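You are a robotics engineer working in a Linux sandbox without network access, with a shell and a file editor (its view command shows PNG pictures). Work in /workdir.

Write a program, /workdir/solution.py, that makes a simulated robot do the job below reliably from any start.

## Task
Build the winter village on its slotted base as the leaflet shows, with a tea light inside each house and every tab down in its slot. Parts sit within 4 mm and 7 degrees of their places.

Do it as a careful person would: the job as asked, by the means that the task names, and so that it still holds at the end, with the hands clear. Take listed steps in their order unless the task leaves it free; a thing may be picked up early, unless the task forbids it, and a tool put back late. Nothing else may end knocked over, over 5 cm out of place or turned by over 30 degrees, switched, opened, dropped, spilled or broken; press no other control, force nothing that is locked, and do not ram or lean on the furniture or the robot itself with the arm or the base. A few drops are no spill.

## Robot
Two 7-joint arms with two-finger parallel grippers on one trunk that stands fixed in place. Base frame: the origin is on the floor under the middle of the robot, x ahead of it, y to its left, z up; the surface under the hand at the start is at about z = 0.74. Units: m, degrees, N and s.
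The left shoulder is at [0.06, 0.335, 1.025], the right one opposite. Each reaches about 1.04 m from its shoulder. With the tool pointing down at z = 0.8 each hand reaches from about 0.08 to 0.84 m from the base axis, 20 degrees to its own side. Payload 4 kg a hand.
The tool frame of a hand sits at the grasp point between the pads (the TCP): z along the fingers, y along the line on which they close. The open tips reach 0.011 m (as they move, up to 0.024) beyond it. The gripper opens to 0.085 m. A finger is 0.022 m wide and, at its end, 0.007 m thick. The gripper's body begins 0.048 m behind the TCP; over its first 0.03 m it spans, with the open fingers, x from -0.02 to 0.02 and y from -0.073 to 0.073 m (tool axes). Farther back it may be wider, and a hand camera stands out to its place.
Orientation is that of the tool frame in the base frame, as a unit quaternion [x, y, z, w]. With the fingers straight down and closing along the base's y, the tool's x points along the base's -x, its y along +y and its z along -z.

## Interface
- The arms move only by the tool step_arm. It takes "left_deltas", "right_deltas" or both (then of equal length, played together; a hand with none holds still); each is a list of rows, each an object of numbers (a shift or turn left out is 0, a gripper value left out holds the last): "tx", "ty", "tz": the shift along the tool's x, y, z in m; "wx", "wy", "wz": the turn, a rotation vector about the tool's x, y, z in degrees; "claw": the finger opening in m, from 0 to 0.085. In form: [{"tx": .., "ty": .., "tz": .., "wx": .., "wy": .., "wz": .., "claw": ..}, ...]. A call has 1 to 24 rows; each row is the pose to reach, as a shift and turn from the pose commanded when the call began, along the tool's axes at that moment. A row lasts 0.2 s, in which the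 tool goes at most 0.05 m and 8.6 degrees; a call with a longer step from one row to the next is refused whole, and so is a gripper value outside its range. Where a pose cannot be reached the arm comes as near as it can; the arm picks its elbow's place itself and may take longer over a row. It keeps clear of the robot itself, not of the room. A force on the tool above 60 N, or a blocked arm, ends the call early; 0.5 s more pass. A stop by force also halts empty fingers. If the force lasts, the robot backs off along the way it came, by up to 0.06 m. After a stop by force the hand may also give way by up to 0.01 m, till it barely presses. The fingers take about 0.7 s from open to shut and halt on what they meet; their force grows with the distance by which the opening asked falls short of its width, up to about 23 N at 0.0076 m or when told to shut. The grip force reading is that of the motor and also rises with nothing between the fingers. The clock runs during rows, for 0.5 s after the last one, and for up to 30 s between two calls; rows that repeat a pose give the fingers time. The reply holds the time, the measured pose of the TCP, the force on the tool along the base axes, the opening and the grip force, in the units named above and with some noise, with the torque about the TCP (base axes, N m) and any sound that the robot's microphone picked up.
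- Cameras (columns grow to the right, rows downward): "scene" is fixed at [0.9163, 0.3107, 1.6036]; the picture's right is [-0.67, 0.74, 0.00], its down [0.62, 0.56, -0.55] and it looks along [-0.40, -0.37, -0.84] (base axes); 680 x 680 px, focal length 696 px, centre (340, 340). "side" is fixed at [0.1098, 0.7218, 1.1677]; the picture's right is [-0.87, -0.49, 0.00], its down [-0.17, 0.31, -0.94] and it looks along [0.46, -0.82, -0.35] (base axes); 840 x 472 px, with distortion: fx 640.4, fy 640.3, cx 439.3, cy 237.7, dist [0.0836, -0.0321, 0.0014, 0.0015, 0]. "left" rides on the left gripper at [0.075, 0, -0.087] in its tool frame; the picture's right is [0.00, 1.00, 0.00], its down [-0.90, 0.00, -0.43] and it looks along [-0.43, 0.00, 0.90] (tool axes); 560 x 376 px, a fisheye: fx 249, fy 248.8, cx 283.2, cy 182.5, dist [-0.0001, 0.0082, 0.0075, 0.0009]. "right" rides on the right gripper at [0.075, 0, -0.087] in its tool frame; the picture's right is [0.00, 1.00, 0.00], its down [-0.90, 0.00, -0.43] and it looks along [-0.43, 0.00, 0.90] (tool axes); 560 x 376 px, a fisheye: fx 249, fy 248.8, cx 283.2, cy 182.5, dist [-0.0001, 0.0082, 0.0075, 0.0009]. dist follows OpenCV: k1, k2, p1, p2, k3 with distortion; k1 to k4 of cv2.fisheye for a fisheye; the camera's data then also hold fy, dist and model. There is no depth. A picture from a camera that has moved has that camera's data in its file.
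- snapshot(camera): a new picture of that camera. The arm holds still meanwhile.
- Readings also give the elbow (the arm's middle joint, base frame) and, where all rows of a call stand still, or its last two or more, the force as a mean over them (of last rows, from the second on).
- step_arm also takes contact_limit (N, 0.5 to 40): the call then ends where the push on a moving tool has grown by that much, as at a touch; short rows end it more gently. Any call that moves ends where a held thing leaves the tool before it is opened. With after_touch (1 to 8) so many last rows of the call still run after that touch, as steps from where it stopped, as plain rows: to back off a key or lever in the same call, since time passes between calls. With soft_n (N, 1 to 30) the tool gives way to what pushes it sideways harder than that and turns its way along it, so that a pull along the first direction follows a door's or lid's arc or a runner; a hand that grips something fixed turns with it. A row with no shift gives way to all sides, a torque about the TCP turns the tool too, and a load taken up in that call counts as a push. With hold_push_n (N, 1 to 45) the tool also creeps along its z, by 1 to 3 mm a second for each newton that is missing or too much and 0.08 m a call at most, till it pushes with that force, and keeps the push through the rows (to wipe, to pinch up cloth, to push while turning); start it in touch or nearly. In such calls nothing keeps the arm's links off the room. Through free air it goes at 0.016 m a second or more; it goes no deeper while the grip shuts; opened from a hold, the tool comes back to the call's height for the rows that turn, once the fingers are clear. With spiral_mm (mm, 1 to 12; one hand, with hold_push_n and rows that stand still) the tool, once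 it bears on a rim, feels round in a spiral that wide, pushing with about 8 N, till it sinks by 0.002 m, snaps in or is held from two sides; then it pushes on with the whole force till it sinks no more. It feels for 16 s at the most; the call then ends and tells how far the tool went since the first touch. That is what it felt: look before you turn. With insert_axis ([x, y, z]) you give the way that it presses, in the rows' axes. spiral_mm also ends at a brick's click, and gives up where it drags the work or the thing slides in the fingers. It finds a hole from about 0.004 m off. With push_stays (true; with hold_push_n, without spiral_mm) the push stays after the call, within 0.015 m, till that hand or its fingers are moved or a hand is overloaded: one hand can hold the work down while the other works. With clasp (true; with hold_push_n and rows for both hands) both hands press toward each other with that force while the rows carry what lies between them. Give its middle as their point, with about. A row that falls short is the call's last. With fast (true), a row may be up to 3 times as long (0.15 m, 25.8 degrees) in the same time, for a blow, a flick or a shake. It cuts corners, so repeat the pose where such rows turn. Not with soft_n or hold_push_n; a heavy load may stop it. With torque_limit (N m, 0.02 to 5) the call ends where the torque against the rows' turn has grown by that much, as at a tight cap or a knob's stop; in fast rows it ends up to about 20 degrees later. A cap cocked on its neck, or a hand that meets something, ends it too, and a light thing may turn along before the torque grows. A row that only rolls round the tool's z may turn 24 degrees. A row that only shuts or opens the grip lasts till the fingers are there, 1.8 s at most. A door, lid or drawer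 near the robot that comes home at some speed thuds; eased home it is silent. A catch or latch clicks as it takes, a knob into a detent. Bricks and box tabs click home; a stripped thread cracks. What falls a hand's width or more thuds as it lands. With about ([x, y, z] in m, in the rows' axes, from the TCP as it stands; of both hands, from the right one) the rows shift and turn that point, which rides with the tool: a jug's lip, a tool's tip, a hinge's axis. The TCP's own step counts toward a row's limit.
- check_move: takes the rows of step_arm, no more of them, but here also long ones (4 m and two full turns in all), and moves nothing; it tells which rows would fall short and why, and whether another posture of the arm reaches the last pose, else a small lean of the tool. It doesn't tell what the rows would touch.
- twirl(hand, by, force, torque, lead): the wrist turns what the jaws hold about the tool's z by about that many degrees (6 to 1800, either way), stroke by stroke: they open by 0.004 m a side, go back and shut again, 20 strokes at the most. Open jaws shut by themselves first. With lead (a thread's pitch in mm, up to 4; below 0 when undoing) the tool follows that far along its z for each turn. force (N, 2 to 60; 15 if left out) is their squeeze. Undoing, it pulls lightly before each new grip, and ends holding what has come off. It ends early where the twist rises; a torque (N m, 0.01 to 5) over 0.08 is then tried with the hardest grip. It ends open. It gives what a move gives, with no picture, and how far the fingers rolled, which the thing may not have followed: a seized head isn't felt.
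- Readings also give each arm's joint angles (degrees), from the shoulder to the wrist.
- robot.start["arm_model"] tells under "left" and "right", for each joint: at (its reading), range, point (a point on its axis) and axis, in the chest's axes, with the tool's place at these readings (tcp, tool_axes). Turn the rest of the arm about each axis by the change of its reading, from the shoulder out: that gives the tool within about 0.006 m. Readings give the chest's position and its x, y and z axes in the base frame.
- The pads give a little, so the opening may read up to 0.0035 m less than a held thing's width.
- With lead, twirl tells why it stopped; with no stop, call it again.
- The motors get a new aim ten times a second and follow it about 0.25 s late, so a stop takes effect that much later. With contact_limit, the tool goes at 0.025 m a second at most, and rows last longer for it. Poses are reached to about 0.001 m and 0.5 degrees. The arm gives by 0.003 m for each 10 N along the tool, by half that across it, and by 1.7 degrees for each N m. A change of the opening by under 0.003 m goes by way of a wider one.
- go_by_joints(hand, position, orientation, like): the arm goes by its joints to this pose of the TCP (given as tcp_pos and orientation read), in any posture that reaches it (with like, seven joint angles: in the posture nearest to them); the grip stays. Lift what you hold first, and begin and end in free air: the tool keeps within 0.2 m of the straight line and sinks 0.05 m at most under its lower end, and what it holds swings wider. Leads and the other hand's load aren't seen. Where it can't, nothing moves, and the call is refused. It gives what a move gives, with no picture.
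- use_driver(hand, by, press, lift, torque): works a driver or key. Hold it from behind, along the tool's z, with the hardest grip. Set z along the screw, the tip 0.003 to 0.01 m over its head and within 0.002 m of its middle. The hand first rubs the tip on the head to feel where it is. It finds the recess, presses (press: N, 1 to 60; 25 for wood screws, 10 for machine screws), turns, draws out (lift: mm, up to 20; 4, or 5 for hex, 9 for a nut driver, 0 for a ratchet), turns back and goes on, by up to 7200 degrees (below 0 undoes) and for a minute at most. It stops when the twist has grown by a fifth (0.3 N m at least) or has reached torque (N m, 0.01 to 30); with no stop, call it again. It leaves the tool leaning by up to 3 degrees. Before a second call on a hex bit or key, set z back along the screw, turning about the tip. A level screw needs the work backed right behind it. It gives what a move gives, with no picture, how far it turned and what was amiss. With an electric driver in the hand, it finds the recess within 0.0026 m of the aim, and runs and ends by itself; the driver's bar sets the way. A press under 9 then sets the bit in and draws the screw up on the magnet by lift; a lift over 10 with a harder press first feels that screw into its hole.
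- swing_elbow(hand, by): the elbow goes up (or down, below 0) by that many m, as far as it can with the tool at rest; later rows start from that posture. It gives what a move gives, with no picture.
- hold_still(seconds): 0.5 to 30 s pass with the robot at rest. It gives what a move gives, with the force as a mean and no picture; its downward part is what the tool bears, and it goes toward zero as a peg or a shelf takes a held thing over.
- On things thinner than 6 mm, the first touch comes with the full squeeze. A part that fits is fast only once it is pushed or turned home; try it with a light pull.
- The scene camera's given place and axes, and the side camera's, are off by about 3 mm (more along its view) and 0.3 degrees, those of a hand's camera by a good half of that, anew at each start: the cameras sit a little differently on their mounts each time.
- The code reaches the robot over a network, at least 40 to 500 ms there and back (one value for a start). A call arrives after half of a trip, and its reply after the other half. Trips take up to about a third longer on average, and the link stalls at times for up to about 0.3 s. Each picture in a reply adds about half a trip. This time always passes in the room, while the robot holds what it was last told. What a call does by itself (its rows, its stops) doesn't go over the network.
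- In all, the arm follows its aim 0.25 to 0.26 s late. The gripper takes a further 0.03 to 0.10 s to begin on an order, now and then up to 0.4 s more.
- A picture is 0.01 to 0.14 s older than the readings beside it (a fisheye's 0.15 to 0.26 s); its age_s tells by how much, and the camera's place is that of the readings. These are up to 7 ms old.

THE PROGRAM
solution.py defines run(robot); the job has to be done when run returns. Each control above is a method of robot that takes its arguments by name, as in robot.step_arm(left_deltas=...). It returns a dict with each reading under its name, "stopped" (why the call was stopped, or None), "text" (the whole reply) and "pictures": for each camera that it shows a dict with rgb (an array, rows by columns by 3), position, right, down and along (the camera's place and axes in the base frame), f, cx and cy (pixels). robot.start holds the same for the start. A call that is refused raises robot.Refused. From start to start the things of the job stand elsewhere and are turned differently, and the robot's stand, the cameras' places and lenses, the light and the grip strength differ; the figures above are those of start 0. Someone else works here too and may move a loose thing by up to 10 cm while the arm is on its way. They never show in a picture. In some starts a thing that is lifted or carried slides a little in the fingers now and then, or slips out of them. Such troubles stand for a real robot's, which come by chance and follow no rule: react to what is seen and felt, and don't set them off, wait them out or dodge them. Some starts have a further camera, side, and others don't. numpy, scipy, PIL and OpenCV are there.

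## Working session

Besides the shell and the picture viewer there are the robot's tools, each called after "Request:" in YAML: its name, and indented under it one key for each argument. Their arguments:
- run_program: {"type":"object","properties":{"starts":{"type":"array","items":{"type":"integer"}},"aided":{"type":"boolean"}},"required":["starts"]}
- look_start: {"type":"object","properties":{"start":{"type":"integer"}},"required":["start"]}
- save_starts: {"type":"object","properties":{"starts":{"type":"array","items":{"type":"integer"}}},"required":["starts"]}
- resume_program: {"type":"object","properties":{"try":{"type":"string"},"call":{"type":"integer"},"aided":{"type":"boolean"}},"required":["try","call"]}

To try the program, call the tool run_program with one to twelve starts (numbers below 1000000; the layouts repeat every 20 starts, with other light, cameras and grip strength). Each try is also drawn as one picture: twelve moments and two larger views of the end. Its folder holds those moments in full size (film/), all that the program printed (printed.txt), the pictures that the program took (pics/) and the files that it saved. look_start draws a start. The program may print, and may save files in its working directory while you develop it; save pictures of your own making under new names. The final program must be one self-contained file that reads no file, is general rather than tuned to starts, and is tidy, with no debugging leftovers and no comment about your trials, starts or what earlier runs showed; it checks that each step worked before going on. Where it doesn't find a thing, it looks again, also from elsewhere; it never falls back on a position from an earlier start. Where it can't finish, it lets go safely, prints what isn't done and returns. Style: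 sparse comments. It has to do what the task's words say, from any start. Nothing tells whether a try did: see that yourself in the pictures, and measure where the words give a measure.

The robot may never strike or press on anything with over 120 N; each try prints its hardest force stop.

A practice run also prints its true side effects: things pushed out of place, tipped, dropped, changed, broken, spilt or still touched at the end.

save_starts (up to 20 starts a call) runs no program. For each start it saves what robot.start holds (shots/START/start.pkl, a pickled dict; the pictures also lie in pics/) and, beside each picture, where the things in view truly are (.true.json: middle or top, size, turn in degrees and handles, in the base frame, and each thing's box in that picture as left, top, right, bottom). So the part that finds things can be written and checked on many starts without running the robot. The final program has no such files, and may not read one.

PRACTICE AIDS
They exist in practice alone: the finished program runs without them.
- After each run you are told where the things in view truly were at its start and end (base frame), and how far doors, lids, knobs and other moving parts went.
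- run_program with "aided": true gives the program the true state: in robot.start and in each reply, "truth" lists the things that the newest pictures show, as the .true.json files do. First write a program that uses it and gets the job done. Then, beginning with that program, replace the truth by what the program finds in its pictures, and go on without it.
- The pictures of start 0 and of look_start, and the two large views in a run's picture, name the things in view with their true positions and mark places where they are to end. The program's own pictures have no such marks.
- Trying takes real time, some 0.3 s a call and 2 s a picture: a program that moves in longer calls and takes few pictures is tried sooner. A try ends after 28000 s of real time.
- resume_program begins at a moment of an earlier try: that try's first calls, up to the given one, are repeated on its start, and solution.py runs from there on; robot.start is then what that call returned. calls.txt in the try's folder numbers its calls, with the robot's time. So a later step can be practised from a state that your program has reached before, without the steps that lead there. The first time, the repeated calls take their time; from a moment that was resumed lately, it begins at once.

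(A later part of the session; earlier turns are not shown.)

Request:
run_program:
  starts: [3,6,1,14]
  aided: true

```text
start 3: the program crashed; ended at 6 s after 1 calls; force stops 0; side effects: none; picture: runs/022_start3/film.png
truly, at the start (base frame, m): blue gable wall middle [0.511, 0.31, 0.783], turned -90.0 degrees; blue side wall middle [0.451, -0.23, 0.772], turned -90.0 degrees; blue gable wall middle [0.391, -0.13, 0.783], turned -90.0 degrees; blue side wall middle [0.511, 0.41, 0.772], turned -90.0 degrees; blue chimney roof middle [0.239, 0.028, 0.769], turned 22.0 degrees; battery tea light middle [0.285, -0.142, 0.764], turned 11.0 degrees; teal gable wall middle [0.452, -0.13, 0.794], turned -90.0 degrees; teal side wall middle [0.391, 0.31, 0.781], turned -90.0 degrees; teal gable wall middle [0.512, -0.23, 0.794], turned -90.0 degrees; teal side wall middle [0.391, 0.41, 0.781], turned -90.0 degrees; teal chimney roof middle [0.274, 0.193, 0.774], turned 150.0 degrees; battery tea light middle [0.283, 0.305, 0.764], turned -21.0 degrees; tall fir foot middle [0.512, -0.13, 0.788], turned -90.0 degrees; tall fir crown middle [0.45, 0.31, 0.792], turned -90.0 degrees; short fir foot middle [0.451, 0.41, 0.778], turned -90.0 degrees; short fir crown middle [0.39, -0.23, 0.78], turned -90.0 degrees
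truly, at the end (base frame, m): blue gable wall middle [0.511, 0.31, 0.783], turned -90.0 degrees; blue side wall middle [0.451, -0.23, 0.772], turned -90.0 degrees; blue gable wall middle [0.391, -0.13, 0.783], turned -90.0 degrees; blue side wall middle [0.511, 0.41, 0.772], turned -90.0 degrees; blue chimney roof middle [0.239, 0.028, 0.769], turned 22.0 degrees; battery tea light middle [0.285, -0.142, 0.764], turned 11.0 degrees; teal gable wall middle [0.452, -0.13, 0.794], turned -90.0 degrees; teal side wall middle [0.391, 0.31, 0.781], turned -90.0 degrees; teal gable wall middle [0.512, -0.23, 0.794], turned -90.0 degrees; teal side wall middle [0.391, 0.41, 0.781], turned -90.0 degrees; teal chimney roof middle [0.274, 0.193, 0.774], turned 150.0 degrees; battery tea light middle [0.283, 0.305, 0.764], turned -21.0 degrees; tall fir foot middle [0.512, -0.13, 0.788], turned -90.0 degrees; tall fir crown middle [0.45, 0.31, 0.792], turned -90.0 degrees; short fir foot middle [0.451, 0.41, 0.778], turned -90.0 degrees; short fir crown middle [0.39, -0.23, 0.78], turned -90.0 degrees
Traceback (most recent call last):
  File "solution.py", line 1790, in run
    try: _run(_Spy(robot))
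         ~~~~^^^^^^^^^^^^^
  File "solution.py", line 1686, in run
    builder.build()
    ~~~~~~~~~~~~~^^
  File "solution.py", line 1665, in build
    self.take_stock()
    ~~~~~~~~~~~~~~~^^
  File "solution.py", line 1315, in take_stock
    self.find_kit()
    ~~~~~~~~~~~~~^^
  File "solution.py", line 1132, in find_kit
    hand.swing(tool_pose(0.42, 0.36 * hand.side, TABLE_TOP + 0.32, 90 * hand.side))
    ~~~~~~~~~~^^^^^^^^^^^^^^^^^^^^^^^^^^^^^^^^^^^^^^^^^^^^^^^^^^^^^^^^^^^^^^^^^^^^^
  File "solution.py", line 1749, in g
    if after: after(self, r, pre, *a)
              ~~~~~^^^^^^^^^^^^^^^^^^
  File "solution.py", line 1772, in <lambda>
    _wrap(Hand, 'swing', lambda s, r, p, pose: log('  swing', s.name, s.readings[s.name + '_joint angles']))
                                               ~~~^^^^^^^^^^^^^^^^^^^^^^^^^^^^^^^^^^^^^^^^^^^^^^^^^^^^^^^^^
  File "solution.py", line 1700, in log
    with open('log.txt', 'a') as f: print(f"[{b.hands[0].readings['clock'] if b else 0:.0f}]", *a, file=f)
                                    ~~~~~^^^^^^^^^^^^^^^^^^^^^^^^^^^^^^^^^^^^^^^^^^^^^^^^^^^^^^^^^^^^^^^^^
TypeError: log() got an unexpected keyword argument 'file'

During handling of the above exception, another exception occurred:

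Traceback (most recent call last):
  File "solution.py", line 1791, in run
    except Exception: log(_tb.format_exc())
                      ~~~^^^^^^^^^^^^^^^^^^
  File "solution.py", line 1700, in log
    with open('log.txt', 'a') as f: print(f"[{b.hands[0].readings['clock'] if b else 0:.0f}]", *a, file=f)
                                    ~~~~~^^^^^^^^^^^^^^^^^^^^^^^^^^^^^^^^^^^^^^^^^^^^^^^^^^^^^^^^^^^^^^^^^
TypeError: log() got an unexpected keyword argument 'file'

start 6: the program crashed; ended at 6 s after 1 calls; force stops 0; side effects: none; picture: runs/022_start6/film.png
truly, at the start (base frame, m): blue gable wall middle [0.561, 0.31, 0.783], turned -90.0 degrees; blue side wall middle [0.501, -0.23, 0.772], turned -90.0 degrees; blue gable wall middle [0.441, -0.13, 0.783], turned -90.0 degrees; blue side wall middle [0.561, 0.41, 0.772], turned -90.0 degrees; blue chimney roof middle [0.353, 0.035, 0.771], turned -43.0 degrees; battery tea light middle [0.36, 0.224, 0.764], turned 121.0 degrees; teal gable wall middle [0.502, -0.13, 0.794], turned -90.0 degrees; teal side wall middle [0.441, 0.31, 0.781], turned -90.0 degrees; teal gable wall middle [0.562, -0.23, 0.794], turned -90.0 degrees; teal side wall middle [0.441, 0.41, 0.781], turned -90.0 degrees; teal chimney roof middle [0.284, 0.207, 0.774], turned 103.0 degrees; battery tea light middle [0.26, 0.022, 0.76], turned -144.0 degrees; tall fir foot middle [0.562, -0.13, 0.788], turned -90.0 degrees; tall fir crown middle [0.5, 0.31, 0.792], turned -90.0 degrees; short fir foot middle [0.501, 0.41, 0.778], turned -90.0 degrees; short fir crown middle [0.44, -0.23, 0.78], turned -90.0 degrees
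truly, at the end (base frame, m): blue gable wall middle [0.561, 0.31, 0.783], turned -90.0 degrees; blue side wall middle [0.501, -0.23, 0.772], turned -90.0 degrees; blue gable wall middle [0.441, -0.13, 0.783], turned -90.0 degrees; blue side wall middle [0.561, 0.41, 0.772], turned -90.0 degrees; blue chimney roof middle [0.353, 0.035, 0.771], turned -43.0 degrees; battery tea light middle [0.36, 0.224, 0.764], turned 121.0 degrees; teal gable wall middle [0.502, -0.13, 0.794], turned -90.0 degrees; teal side wall middle [0.441, 0.31, 0.781], turned -90.0 degrees; teal gable wall middle [0.562, -0.23, 0.794], turned -90.0 degrees; teal side wall middle [0.441, 0.41, 0.781], turned -90.0 degrees; teal chimney roof middle [0.284, 0.207, 0.774], turned 103.0 degrees; battery tea light middle [0.26, 0.022, 0.76], turned -144.0 degrees; tall fir foot middle [0.562, -0.13, 0.788], turned -90.0 degrees; tall fir crown middle [0.5, 0.31, 0.792], turned -90.0 degrees; short fir foot middle [0.501, 0.41, 0.778], turned -90.0 degrees; short fir crown middle [0.44, -0.23, 0.78], turned -90.0 degrees
Traceback (most recent call last):
  File "solution.py", line 1790, in run
    try: _run(_Spy(robot))
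         ~~~~^^^^^^^^^^^^^
  File "solution.py", line 1686, in run
    builder.build()
    ~~~~~~~~~~~~~^^
  File "solution.py", line 1665, in build
    self.take_stock()
    ~~~~~~~~~~~~~~~^^
  File "solution.py", line 1315, in take_stock
    self.find_kit()
    ~~~~~~~~~~~~~^^
  File "solution.py", line 1132, in find_kit
    hand.swing(tool_pose(0.42, 0.36 * hand.side, TABLE_TOP + 0.32, 90 * hand.side))
    ~~~~~~~~~~^^^^^^^^^^^^^^^^^^^^^^^^^^^^^^^^^^^^^^^^^^^^^^^^^^^^^^^^^^^^^^^^^^^^^
  File "solution.py", line 1749, in g
    if after: after(self, r, pre, *a)
              ~~~~~^^^^^^^^^^^^^^^^^^
  File "solution.py", line 1772, in <lambda>
    _wrap(Hand, 'swing', lambda s, r, p, pose: log('  swing', s.name, s.readings[s.name + '_joint angles']))
                                               ~~~^^^^^^^^^^^^^^^^^^^^^^^^^^^^^^^^^^^^^^^^^^^^^^^^^^^^^^^^^
  File "solution.py", line 1700, in log
    with open('log.txt', 'a') as f: print(f"[{b.hands[0].readings['clock'] if b else 0:.0f}]", *a, file=f)
                                    ~~~~~^^^^^^^^^^^^^^^^^^^^^^^^^^^^^^^^^^^^^^^^^^^^^^^^^^^^^^^^^^^^^^^^^
TypeError: log() got an unexpected keyword argument 'file'

During handling of the above exception, another exception occurred:

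Traceback (most recent call last):
  File "solution.py", line 1791, in run
    except Exception: log(_tb.format_exc())
                      ~~~^^^^^^^^^^^^^^^^^^
  File "solution.py", line 1700, in log
    with open('log.txt', 'a') as f: print(f"[{b.hands[0].readings['clock'] if b else 0:.0f}]", *a, file=f)
                                    ~~~~~^^^^^^^^^^^^^^^^^^^^^^^^^^^^^^^^^^^^^^^^^^^^^^^^^^^^^^^^^^^^^^^^^
TypeError: log() got an unexpected keyword argument 'file'

start 1: the program crashed; ended at 15 s after 1 calls; force stops 0; side effects: none; picture: runs/022_start1/film.png
truly, at the start (base frame, m): blue gable wall middle [0.511, 0.36, 0.783], turned -90.0 degrees; blue side wall middle [0.451, -0.18, 0.772], turned -90.0 degrees; blue gable wall middle [0.391, -0.08, 0.783], turned -90.0 degrees; blue side wall middle [0.511, 0.46, 0.772], turned -90.0 degrees; blue chimney roof middle [0.285, 0.0, 0.771], turned -90.0 degrees; battery tea light middle [0.28, -0.147, 0.764], turned -31.0 degrees; teal gable wall middle [0.452, -0.08, 0.794], turned -90.0 degrees; teal side wall middle [0.391, 0.36, 0.781], turned -90.0 degrees; teal gable wall middle [0.512, -0.18, 0.794], turned -90.0 degrees; teal side wall middle [0.391, 0.46, 0.781], turned -90.0 degrees; teal chimney roof middle [0.26, 0.446, 0.774], turned 80.0 degrees; battery tea light middle [0.211, 0.028, 0.76], turned -141.0 degrees; tall fir foot middle [0.512, -0.08, 0.788], turned -90.0 degrees; tall fir crown middle [0.45, 0.36, 0.792], turned -90.0 degrees; short fir foot middle [0.451, 0.46, 0.778], turned -90.0 degrees; short fir crown middle [0.39, -0.18, 0.78], turned -90.0 degrees
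truly, at the end (base frame, m): blue gable wall middle [0.511, 0.36, 0.783], turned -90.0 degrees; blue side wall middle [0.451, -0.18, 0.772], turned -90.0 degrees; blue gable wall middle [0.391, -0.08, 0.783], turned -90.0 degrees; blue side wall middle [0.511, 0.46, 0.772], turned -90.0 degrees; blue chimney roof middle [0.285, 0.0, 0.771], turned -90.0 degrees; battery tea light middle [0.28, -0.147, 0.764], turned -31.0 degrees; teal gable wall middle [0.452, -0.08, 0.794], turned -90.0 degrees; teal side wall middle [0.391, 0.36, 0.781], turned -90.0 degrees; teal gable wall middle [0.512, -0.18, 0.794], turned -90.0 degrees; teal side wall middle [0.391, 0.46, 0.781], turned -90.0 degrees; teal chimney roof middle [0.26, 0.446, 0.774], turned 80.0 degrees; battery tea light middle [0.211, 0.028, 0.76], turned -141.0 degrees; tall fir foot middle [0.512, -0.08, 0.788], turned -90.0 degrees; tall fir crown middle [0.45, 0.36, 0.792], turned -90.0 degrees; short fir foot middle [0.451, 0.46, 0.778], turned -90.0 degrees; short fir crown middle [0.39, -0.18, 0.78], turned -90.0 degrees
Traceback (most recent call last):
  File "solution.py", line 1790, in run
    try: _run(_Spy(robot))
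         ~~~~^^^^^^^^^^^^^
  File "solution.py", line 1686, in run
    builder.build()
    ~~~~~~~~~~~~~^^
  File "solution.py", line 1665, in build
    self.take_stock()
    ~~~~~~~~~~~~~~~^^
  File "solution.py", line 1315, in take_stock
    self.find_kit()
    ~~~~~~~~~~~~~^^
  File "solution.py", line 1132, in find_kit
    hand.swing(tool_pose(0.42, 0.36 * hand.side, TABLE_TOP + 0.32, 90 * hand.side))
    ~~~~~~~~~~^^^^^^^^^^^^^^^^^^^^^^^^^^^^^^^^^^^^^^^^^^^^^^^^^^^^^^^^^^^^^^^^^^^^^
  File "solution.py", line 1749, in g
    if after: after(self, r, pre, *a)
              ~~~~~^^^^^^^^^^^^^^^^^^
  File "solution.py", line 1772, in <lambda>
    _wrap(Hand, 'swing', lambda s, r, p, pose: log('  swing', s.name, s.readings[s.name + '_joint angles']))
                                               ~~~^^^^^^^^^^^^^^^^^^^^^^^^^^^^^^^^^^^^^^^^^^^^^^^^^^^^^^^^^
  File "solution.py", line 1700, in log
    with open('log.txt', 'a') as f: print(f"[{b.hands[0].readings['clock'] if b else 0:.0f}]", *a, file=f)
                                    ~~~~~^^^^^^^^^^^^^^^^^^^^^^^^^^^^^^^^^^^^^^^^^^^^^^^^^^^^^^^^^^^^^^^^^
TypeError: log() got an unexpected keyword argument 'file'

During handling of the above exception, another exception occurred:

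Traceback (most recent call last):
  File "solution.py", line 1791, in run
    except Exception: log(_tb.format_exc())
                      ~~~^^^^^^^^^^^^^^^^^^
  File "solution.py", line 1700, in log
    with open('log.txt', 'a') as f: print(f"[{b.hands[0].readings['clock'] if b else 0:.0f}]", *a, file=f)
                                    ~~~~~^^^^^^^^^^^^^^^^^^^^^^^^^^^^^^^^^^^^^^^^^^^^^^^^^^^^^^^^^^^^^^^^^
TypeError: log() got an unexpected keyword argument 'file'

start 14: the program crashed; ended at 6 s after 1 calls; force stops 0; side effects: none; picture: runs/022_start14/film.png
truly, at the start (base frame, m): blue gable wall middle [0.561, 0.26, 0.783], turned -90.0 degrees; blue side wall middle [0.501, -0.28, 0.772], turned -90.0 degrees; blue gable wall middle [0.442, -0.18, 0.783], turned -90.0 degrees; blue side wall middle [0.561, 0.36, 0.772], turned -90.0 degrees; blue chimney roof middle [0.292, -0.217, 0.771], turned -97.0 degrees; battery tea light middle [0.395, -0.274, 0.764], turned -137.0 degrees; teal gable wall middle [0.502, -0.18, 0.794], turned -90.0 degrees; teal side wall middle [0.441, 0.26, 0.781], turned -90.0 degrees; teal gable wall middle [0.562, -0.28, 0.794], turned -90.0 degrees; teal side wall middle [0.441, 0.36, 0.781], turned -90.0 degrees; teal chimney roof middle [0.376, 0.359, 0.774], turned 161.0 degrees; battery tea light middle [0.376, 0.122, 0.764], turned 155.0 degrees; tall fir foot middle [0.562, -0.18, 0.788], turned -90.0 degrees; tall fir crown middle [0.5, 0.26, 0.792], turned -90.0 degrees; short fir foot middle [0.501, 0.36, 0.778], turned -90.0 degrees; short fir crown middle [0.44, -0.28, 0.78], turned -90.0 degrees
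truly, at the end (base frame, m): blue gable wall middle [0.561, 0.26, 0.783], turned -90.0 degrees; blue side wall middle [0.501, -0.28, 0.772], turned -90.0 degrees; blue gable wall middle [0.442, -0.18, 0.783], turned -90.0 degrees; blue side wall middle [0.561, 0.36, 0.772], turned -90.0 degrees; blue chimney roof middle [0.292, -0.217, 0.771], turned -97.0 degrees; battery tea light middle [0.395, -0.274, 0.764], turned -137.0 degrees; teal gable wall middle [0.502, -0.18, 0.794], turned -90.0 degrees; teal side wall middle [0.441, 0.26, 0.781], turned -90.0 degrees; teal gable wall middle [0.562, -0.28, 0.794], turned -90.0 degrees; teal side wall middle [0.441, 0.36, 0.781], turned -90.0 degrees; teal chimney roof middle [0.376, 0.359, 0.774], turned 161.0 degrees; battery tea light middle [0.376, 0.122, 0.764], turned 155.0 degrees; tall fir foot middle [0.562, -0.18, 0.788], turned -90.0 degrees; tall fir crown middle [0.5, 0.26, 0.792], turned -90.0 degrees; short fir foot middle [0.501, 0.36, 0.778], turned -90.0 degrees; short fir crown middle [0.44, -0.28, 0.78], turned -90.0 degrees
Traceback (most recent call last):
  File "solution.py", line 1790, in run
    try: _run(_Spy(robot))
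         ~~~~^^^^^^^^^^^^^
  File "solution.py", line 1686, in run
    builder.build()
    ~~~~~~~~~~~~~^^
  File "solution.py", line 1665, in build
    self.take_stock()
    ~~~~~~~~~~~~~~~^^
  File "solution.py", line 1315, in take_stock
    self.find_kit()
    ~~~~~~~~~~~~~^^
  File "solution.py", line 1132, in find_kit
    hand.swing(tool_pose(0.42, 0.36 * hand.side, TABLE_TOP + 0.32, 90 * hand.side))
    ~~~~~~~~~~^^^^^^^^^^^^^^^^^^^^^^^^^^^^^^^^^^^^^^^^^^^^^^^^^^^^^^^^^^^^^^^^^^^^^
  File "solution.py", line 1749, in g
    if after: after(self, r, pre, *a)
              ~~~~~^^^^^^^^^^^^^^^^^^
  File "solution.py", line 1772, in <lambda>
    _wrap(Hand, 'swing', lambda s, r, p, pose: log('  swing', s.name, s.readings[s.name + '_joint angles']))
                                               ~~~^^^^^^^^^^^^^^^^^^^^^^^^^^^^^^^^^^^^^^^^^^^^^^^^^^^^^^^^^
  File "solution.py", line 1700, in log
    with open('log.txt', 'a') as f: print(f"[{b.hands[0].readings['clock'] if b else 0:.0f}]", *a, file=f)
                                    ~~~~~^^^^^^^^^^^^^^^^^^^^^^^^^^^^^^^^^^^^^^^^^^^^^^^^^^^^^^^^^^^^^^^^^
TypeError: log() got an unexpected keyword argument 'file'

During handling of the above exception, another exception occurred:

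Traceback (most recent call last):
  File "solution.py", line 1791, in run
    except Exception: log(_tb.format_exc())
                      ~~~^^^^^^^^^^^^^^^^^^
  File "solution.py", line 1700, in log
    with open('log.txt', 'a') as f: print(f"[{b.hands[0].readings['clock'] if b else 0:.0f}]", *a, file=f)
                                    ~~~~~^^^^^^^^^^^^^^^^^^^^^^^^^^^^^^^^^^^^^^^^^^^^^^^^^^^^^^^^^^^^^^^^^
TypeError: log() got an unexpected keyword argument 'file'
```

```bash
cd /workdir && ls && wc -l src/*.py && cat src/x_drag.py && cat dev.sh build.sh lg
```

```text
bak1
bak2
bak3
bak4
bak5
build.sh
cal.pkl
camlib.py
cand.pkl
cand0.pkl
cand1.pkl
clean.py
dbg.py
dev.sh
e1.py
ed.py
ends.py
ev.py
fk.py
lg
mc1.pkl
mc2.pkl
mot.py
moved.py
pal2.pkl
pics
raw.py
runs
s0.txt
s1.txt
shots
show.py
showparts.py
showroof.py
solution.py
src
start0
t1.py
t2.py
t3.py
t_b.py
t_base.py
t_bear.py
t_c.py
t_c2.py
t_c3.py
t_cal.py
t_col.py
t_f.py
t_i.py
t_m.py
t_mc.py
t_mc2.py
t_mc3.py
t_nw.py
t_p.py
t_pal.py
t_pal2.py
t_plan.py
t_s.py
t_sf.py
t_stat.py
t_u.py
t_w.py
tr.py
v
  414 src/a_geom.py
  271 src/b_vision.py
  275 src/c_arm.py
  368 src/d_bench.py
  363 src/e_job.py
   13 src/x_drag.py
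    1 src/x_drop.py
   57 src/x_flat.py
    1 src/x_run.py
   27 src/x_test.py
  103 src/z_debug.py
 1893 total
_DROP = 0.999; _SEED = 3
_open = Bench.open_steps
Bench.open_steps = lambda s: [st for st in _open(s) if 'foot' in st[0].name or 'blue gable' in st[0].name or 'fence' in st[0].name]
_pickup, _drag = Planner.pickup, Planner.nudge
def _p(s):
    if abs(s.part.pose[2, 1]) > .8 and not _T.get(('drag', len(s.bench.open_steps()))): return None
    return _pickup(s)
def _q(s):
    _T['drag', len(s.bench.open_steps())] = 1; r = _drag(s)
    log('  BEFORE', s.part.kind.name, s.part.centre * 1e3, 'tilt %.0f' % np.degrees(np.arccos(abs(s.part.pose[2, 1]))), bool(r)); return r
Planner.pickup, Planner.nudge = _p, _q
ROUNDS = 2
print = log
cat src/[a-e]_*.py src/z_debug.py ${1:-src/x_run.py} > solution.py; cat src/[a-e]_*.py > clean.py; python3 -c "import solution"
cat src/[a-e]_*.py > solution.py
#!/bin/sh
grep -E "${2:-.}" runs/$1/log.txt | cut -c1-${4:-170} | head -${3:-40}
```

```bash
cd /workdir && cat src/e_job.py
```

```text
# ---------------------------------------------------------------- planning

def cheapest(options, limit=np.inf):
    return [option[1:] for option in sorted(options, key=lambda option: option[0]) if option[0] < limit]


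class Planner:
    """Finds the grips and hand-overs that bring a part to its place."""

    def __init__(self, bench, part, place):
        self.bench, self.part, self.finals = bench, part, {}
        self.others, self.high = bench.bodies(part) + [bench.table, bench.leaflet], bench.ceiling() + 0.02
        self.goals = [bench.base.pose @ place @ turn(z=yaw) for yaw in range(0, 360, part.kind.period)]

    def room_for(self, pose, grip, rooms=(0.017, 0.009), margin=0.0025):
        """The first of the rooms by which the fingers can open round the part without touching anything."""
        tool = grip.tool(pose) @ shift(z=-0.0038 * grip.flush)
        back = tool @ shift(z=-0.025)
        for room in rooms[-1:] if grip.flush else rooms:
            shut, wide = (gripper_shape(round(min(width, 0.085) / MM)) for width in (grip.width, grip.width + room))
            way = [Body(wide, tool), Body(shut, tool), Body(wide, tool @ shift(z=-0.012)), Body(wide, back),
                   Body(shut, shift(z=0.02) @ tool), Body(wide, shift(z=0.03) @ back)]
            if all(body.clear_of(self.others, margin) for body in way):
                if way[0].clear_of([Body(self.part.shape, pose)], 0.001):
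                    return room
        return None

    def deliveries(self, offers, margin=0.0018):
        """Of the offers (cost, hand, grip), those that can set the part in its place, the least awkward first."""
        options = [(cost + hand.strain(goal @ grip.pose, self.high + grip.pose[2, 3]), hand, grip, goal)
                   for cost, hand, grip in offers if cost < np.inf for goal in self.goals]
        return ((hand, grip, goal) for hand, grip, goal in cheapest(options, 11)
                if self.room_for(goal, grip, [0.008], margin))

    def goal_for(self, hand, grip):
        by_edges = self.part.kind.form == "card" and grip.width > 0.01
        return None if by_edges else next((goal for _, _, goal in self.deliveries([(0, hand, grip)], 0.001)), None)

    def meeting(self, giver, held, grip):
        """The pose of the part in which the other hand can take it by a grip, if there is one."""
        a, b = held.pose[:3, 2], grip.pose[:3, 2]
        bodies = [Body(gripper_shape(round(g.width / MM) + room), g.pose) for room in (0, 11) for g in (held, grip)]
        if angle_between(a, b) < 65 or not all(body.clear_of(bodies[1::2], 0.005) for body in bodies[::2]):
            return None
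        frame = np.eye(4)
        frame[:3, :3] = Rotation.align_vectors([(0, -giver.side, 0), -UP], [a - b, a + b + 0.01])[0].as_matrix()
        frame = frame @ shift(*-(held.pose + grip.pose)[:3, 3] / 2)
        poses = [shift(0.42, 0, self.high + 0.12) @ turn(y=pitch) @ frame for pitch in range(0, 360, 20)]
        options = cheapest((giver.strain(p @ held.pose) + giver.mate.strain(p @ grip.pose), p) for p in poses)
        return options[0][0] if options else None

    def relay(self, giver, held, twice=False):
        """How the other hand takes the part over, to set it in its place or else to pass it back."""
        taker, kind = giver.mate, self.part.kind
        if taker not in self.finals:
            offers = [(grip.cost, taker, grip) for grip in top_grips(kind)]
            self.finals[taker] = dict.fromkeys(grip for _, grip, _ in islice(self.deliveries(offers), 120))
        for grip in sorted(other_grips(kind), key=lambda grip: grip.cost)[:200] if twice else self.finals[taker]:
            pose = self.meeting(giver, held, grip)
            if pose is not None and (not twice or self.relay(taker, grip)):
                return grip, pose
        return None

    def offers(self, grips):
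        part = self.part
        rise = self.high - part.skin[:, 2].min()
        tools = [(grip, part.pose @ grip.pose) for grip in grips]
        return [(grip.cost + hand.strain(tool, tool[2, 3] + rise) - 4 * hand.side * part.centre[1], hand, grip)
                for grip, tool in tools if tool[2, 2] < -0.35 for hand in self.bench.hands]

    def pickup(self):
        """The hand, the grip and the fingers' room for taking the part up, if it can be."""
        grips = top_grips(self.part.kind)
        for hand, grip, _ in self.deliveries(self.offers(grips)):
            if room := self.room_for(self.part.pose, grip):
                return hand, grip, room
        options = cheapest(self.offers(grips + other_grips(self.part.kind)))
        options = ((hand, grip, self.room_for(self.part.pose, grip)) for hand, grip in options)
        options = list(islice((option for option in options if option[2]), 40))
        for twice, (hand, grip, room) in product((False, True), options):
            if self.goal_for(hand, grip) is not None or self.relay(hand, grip, twice):
                return hand, grip, room
        return None

    def slides(self, shape, pose, way, margin):
        return all(Body(shape, shift(*way * share) @ pose).clear_of(self.others, margin)
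                   for share in np.linspace(0, 1, 5))

    def touches(self, way):
        """Hands with poses for their shut fingers, just over a card or behind its edge, to move it along a way."""
        part, options = self.part, []
        low = part.skin[:, 2].min() + 0.001
        # The mat holds a flat card better than a finger tip on top of it does.
        draggable = part.centre[2] > self.bench.mat.pose[2, 3] + (5 - BASE_HEIGHT) * MM
        spots = part.kind.middle + RANDOM.uniform(-0.06, 0.06, (600, 3)) * (1, 0, 1)
        gaps = [outline_distance(part.kind.outline, (spots + step @ part.pose[:3, :3])[:, ::2] / MM)
                for step in (0 * way, way)]
        for (x, y, z), before, after in zip(apply(part.pose, spots), *gaps):
            if draggable and before < -5 or 13 < before < 18 and after < -3:
                cost = 200 * length(np.cross((x, y, z) - part.centre, unit(way))) + 4 * (before < 0)
                tools = [tool_pose(x, y, max(z, low) + tip_reach(0) + 0.004, yaw) for yaw in range(0, 360, 30)]
                options += [(cost + hand.strain(tool, self.high), hand, tool)
                            for hand, tool in product(self.bench.hands, tools)]
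        return cheapest(options)

    def nudge(self):
        """A hand, its first pose and the way along which it pushes a lying card into the open."""
        def promise(way):
            room = sum(bool(self.room_for(shift(*way) @ part.pose, grip)) for _, grip in grips)
            free = self.slides(part.shape, shift(z=0.002) @ part.pose, way, -0.001)
            return (1 + free * (3 + room)) * RANDOM.uniform()
        part = self.part
        if part.kind.form != "card" or abs(part.pose[2, 1]) < 0.4:
            return None
        grips = cheapest(self.offers(other_grips(part.kind)))[:450:3]
        ways = sorted((part.pose[:3, :3] @ (u, 0, v) for u, v in circle(0.035, corners=16)), key=promise, reverse=True)
        return next(((hand, tool, way) for way in ways for hand, tool in self.touches(way)
                     if self.slides(gripper_shape(0), tool, way, 0.002)), None)


# ---------------------------------------------------------------- the job

class Builder(Bench):
    def close_on(self, hand, part, grip):
        """From just short of a grip, feels forward and shuts the fingers."""
        tool = grip.tool(part.pose)
        hand.settle(tool @ shift(z=-APPROACH), (APPROACH + 0.024) * UP, 0.0008)
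        if hand.feel((APPROACH - 0.002 * grip.flush) * tool[:3, 2], 5, 0.004):
            raise Trouble(f"the fingers met something on the way to the {part.kind.name}")
        if grip.flush:
            hand.feel(0.009 * tool[:3, 2], 2.5, 0.001)
        hand.grasp(part, grip)

    def way_out(self, hand):
        """A first move after which the held part can rise without catching under another."""
        def snags(way):
            stages = [way / 2] + [way + rise * UP for rise in np.arange(0, 0.07, 0.008)]
            return any(not Body(body.shape, shift(*stage) @ body.pose).clear_of(others, -0.001)
                       for stage in stages for body in (hand.part, hand.body))
        others, ways = self.bodies(hand.part, self.base, self.mat), [0.015 * UP]
        if hand.part.clear_of([self.base, self.mat], -0.003):
            ways += [*lifted(np.vstack([circle(0.012, corners=8), circle(0.025, corners=8)]), 0.012)]
        return next((way for way in ways if not snags(way)), ways[0])

    def lift_out(self, hand):
        start, name = hand.aim, hand.part.kind.name
        hand.move(shift(*self.way_out(hand)) @ start, step=0.008, rest=3)
        if hand.force[2] < -3:
            hand.move(start, step=0.008)
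            hand.release()
            raise Trouble(f"the {name} is stuck")

    def push(self, hand, tool, way):
        with hand.attempt(tool):
            self.go(hand, shift(z=0.02) @ tool, 0)
            hand.feel(-0.028 * UP, 2)
            poses = [shift(*way * share) @ hand.aim for share in np.linspace(0, 1, 18)]
            hand.play(poses, hold_push_n=2, contact_limit=6)
            hand.aim = hand.pose
            hand.move(shift(*0.002 * UP - way / 20) @ hand.aim, self.raised(hand, hand.aim), step=0.02)

    def fetch(self, kind, place):
        target = (self.base.pose @ place)[:3, 3]
        for part in sorted(self.spares(kind), key=lambda part: (self.racked(part), length(part.centre - target))):
            plan = Planner(self, part, place).pickup()
            self.moving = part = self.locate(plan[0] if plan else self.hand_near(part.centre), part)
            if plan := Planner(self, part, place).pickup():
                hand, grip, room = plan
                with hand.attempt(part.pose @ grip.pose):
                    self.go(hand, grip.tool(part.pose) @ shift(z=-APPROACH), grip.width + room)
                    self.close_on(hand, part, grip)
                    return self.lift_out(hand)
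        for part in self.spares(kind):
            if plan := Planner(self, part, place).nudge():
                self.moving = part
                self.push(*plan)
                raise Trouble(f"the {kind.name} had to be pushed into the open")
        raise Trouble(f"no hand can take the {kind.name}" if self.spares(kind) else f"no {kind.name} is to be seen")

    def inspect(self, hand):
        """Shows the held part to the other hand, to learn just how it sits in the fingers."""
        part, watcher = hand.part, hand.mate
        sight = np.array([0, 0.19 * watcher.side, 0.11])
        yaws = {"light": [135], "roof": [180], "card": [180, 135, 225]}[part.kind.form]
        stations = [shift(z=0.02) @ self.raised(hand, self.over_mat(hand, -0.08, 0.02, 0, yaw)) for yaw in yaws]
        self.go(hand, max(stations, key=lambda station: abs((station @ hand.hold)[:3, 1] @ sight)))
        post = tool_pose(0, 0, 0, 90 * watcher.side, -58 * watcher.side) @ CAMERA
        self.travel(watcher, placed_at(post, part.centre + sight) @ inverse(CAMERA), 0.085)
        views = [self.look(watcher), self.look(hand)]
        tips = hand.pose @ shift(z=0.015)
        slides = twist(list(product(range(-9, 10, 2), [0], range(-6, 15, 2), [0], range(-20, 21, 4), [0])))
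        poses = tips @ slides @ inverse(tips) @ part.pose
        poses = [refine(part.shape, pose, views, [hand.body], [0.5, 0.1, 0.5, 0.03, 0.5, 0.03], inverse(pose) @ tips)
                 for pose in (part.pose, poses[likeness(part.shape, poses, views, every=2).argmax()])]
        fits = [(likeness(part.shape, pose[None], views, [hand.body])[0] - doubt, pose)
                for pose, doubt in zip(poses, (0, 0.04))]
        if max(score for score, _ in fits) < LIKE + 0.05:
            for pose in poses_around(part.kind, part.centre, part.kind.middle, views):
                turned = fit(part.kind, pose, views, [hand.body])
                fits.append((turned.score - 0.15, turned.pose))
        part.score, part.pose = max(fits, key=lambda option: option[0])
        hand.hold = inverse(hand.pose) @ part.pose
        if part.score < FAINT:
            self.put_down(hand)
            raise Trouble(f"the {part.kind.name} is not seen in the fingers")

    def hand_over(self, giver, grip, meeting):
        part, taker = giver.part, giver.mate
        with giver.attempt(meeting @ giver.grip.pose):
            self.go(giver, meeting @ giver.grip.pose)
            tool = grip.tool(part.pose)
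            self.travel(taker, tool @ shift(z=-0.1), grip.width + 0.014)
            taker.move(tool @ shift(z=-APPROACH), step=0.02, rest=2)
            self.close_on(taker, part, grip)
        self.let_go(giver)

    def seat(self, hand, place):
        part, entry = hand.part, hand.part.kind.entry + 0.002

        def target(height, aside=0.0):
            return self.base.pose @ place @ shift(0, aside, height) @ hand.grip.pose

        def proud():
            return (hand.pose - target(0))[2, 3]
        aside = next((way for way in (0, 0.003, -0.003)
                      if Body(part.shape, target(entry + 0.003, way) @ hand.hold).clear_of(self.bodies(part), 0.002)), 0)
        self.go(hand, target(entry + 0.018, aside))
        if hand.feel(-0.015 * UP, 4, 0.004):
            raise Trouble(f"the {part.kind.name} met something over its place")
        hand.move(target(entry + 0.003, aside), rest=2)
        self.find_base_again([self.look(hand)])
        hand.move(target(entry), step=0.003)
        hand.settle(target(entry), hand.hold[:3, 3])
        seated = shift(z=-entry) @ hand.aim
        for remedy in hand.wiggle, hand.spiral if hand.failed else hand.wiggle:
            hand.feel(-UP * (proud() + 0.006), 6)
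            if proud() > 0.002:
                remedy(shift(z=proud()) @ seated)
            if proud() < 0.002:
                return
        hand.move(target(entry + 0.003), step=0.005)
        raise Trouble(f"the {part.kind.name} did not go down into its place")

    def let_go(self, hand):
        hand.release()
        back = hand.aim @ shift(z=-0.08 if hand.mate.part else -0.025)
        hand.move(back, self.raised(hand, back), step=0.02)

    def put_down(self, hand):
        """Sets what a hand holds on the freest spot of the mat."""
        taken = apply(inverse(self.mat.pose), np.vstack([body.skin for body in self.bodies(hand.part)]))
        taken = taken[taken[:, 2] > (2 - BASE_HEIGHT) * MM, :2]
        spots = [((x, y * hand.side), self.raised(hand, self.over_mat(hand, x, y, 0, 150)))
                 for x, y in product(np.arange(-0.16, 0.05, 0.02), np.arange(-0.1, 0.33, 0.02))]
        self.go(hand, max(spots, key=lambda spot: length(taken - spot[0]).min() - 0.01 * hand.strain(spot[1]))[1])
        hand.feel(UP * (TABLE_TOP - hand.part.skin[:, 2].min()), 3, 0.005)
        self.let_go(hand)

    def deliver(self, place):
        part = self.holder.part
        for _ in range(4):
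            hand = self.holder
            self.inspect(hand)
            planner = Planner(self, part, place)
            goal = planner.goal_for(hand, hand.grip)
            if goal is not None:
                with hand.attempt(goal @ hand.grip.pose):
                    self.seat(hand, inverse(self.base.pose) @ goal)
                self.let_go(hand)
                return self.confirm(hand, part, place)
            relay = planner.relay(hand, hand.grip) or planner.relay(hand, hand.grip, True)
            if not relay:
                break
            self.hand_over(hand, *relay)
        self.put_down(self.holder)
        raise Trouble(f"the {part.kind.name} had to be put down")

    def confirm(self, hand, part, place):
        part.place = place
        self.moving = part = self.locate(hand, part)
        if not self.fills(part, place):
            raise Trouble(f"the {part.kind.name} does not sit in its place")
        self.moving, part.place, part.pose = None, place, self.base.pose @ place

    def recover(self):
        for hand in self.hands:
            if not hand.part:
                with suppress(Trouble):
                    self.let_go(hand)
        if self.moving in self.parts and not self.holder:
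            self.forget(self.moving)

    def install(self, kind, place):
        if kind in self.missing() and not self.holder:
            self.seek(kind)
        for part in self.spares(kind):
            if self.fills(part, place) and not self.holder:
                return self.confirm(self.hand_near(part.centre), part, place)
        if not self.holder:
            self.fetch(kind, place)
        self.deliver(place)

    def persist(self, kind, place):
        """Tries a step a few times; tells whether it got done."""
        for hand in self.hands:
            hand.failed.clear()
        for _ in range(TRIES):
            try:
                self.install(kind, place)
                return True
            except Trouble as trouble:
                print(f"Setback: {trouble}.")
                self.recover()
        if self.holder:
            self.put_down(self.holder)
            self.recover()
        return False

    def enclosed(self, part):
        roofs = [roof for roof in self.parts if roof.kind.form == "roof" and roof is not part]
        return part.kind.form == "light" or any(length((roof.centre - part.centre)[:2]) < 0.032 for roof in roofs)

    def review(self):
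        """Checks once more, from the top down, the parts that a later step could have shifted."""
        views = [self.look_from(hand, self.over_mat(hand, *station), 0.085) for hand in self.hands
                 for station in ((-0.11, 0.16, 0.15, 90), (0.02, 0.24, 0.15, 90, -20))]
        self.find_base_again(views)
        for part in sorted(self.parts, key=lambda part: -part.centre[2]):
            if part.place is not None and not self.enclosed(part):
                if self.update(part, views) < LIKE - 0.1 or not self.fills(part, part.place):
                    with suppress(Trouble):
                        self.confirm(self.hand_near(part.centre), part, part.place)

    def build(self):
        self.take_stock()
        for _ in range(ROUNDS):
            for step in self.open_steps():
                if not self.persist(*step):
                    break
            self.review()
            if not self.open_steps():
                return

    def stand_back(self):
        if self.holder:
            with suppress(Trouble):
                self.put_down(self.holder)
        for hand in self.hands:
            with suppress(Trouble):
                self.travel(hand, self.rest_pose(hand))


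def run(robot):
    builder = Builder(robot)
    try:
        builder.build()
    except (Trouble, robot.Refused) as trouble:
        print(f"Stopping: {trouble}.")
    builder.stand_back()
    undone = [kind.name for kind, _ in builder.open_steps()]
    print(f"Not in place: {', '.join(undone)}." if undone else "The village is built.")
```

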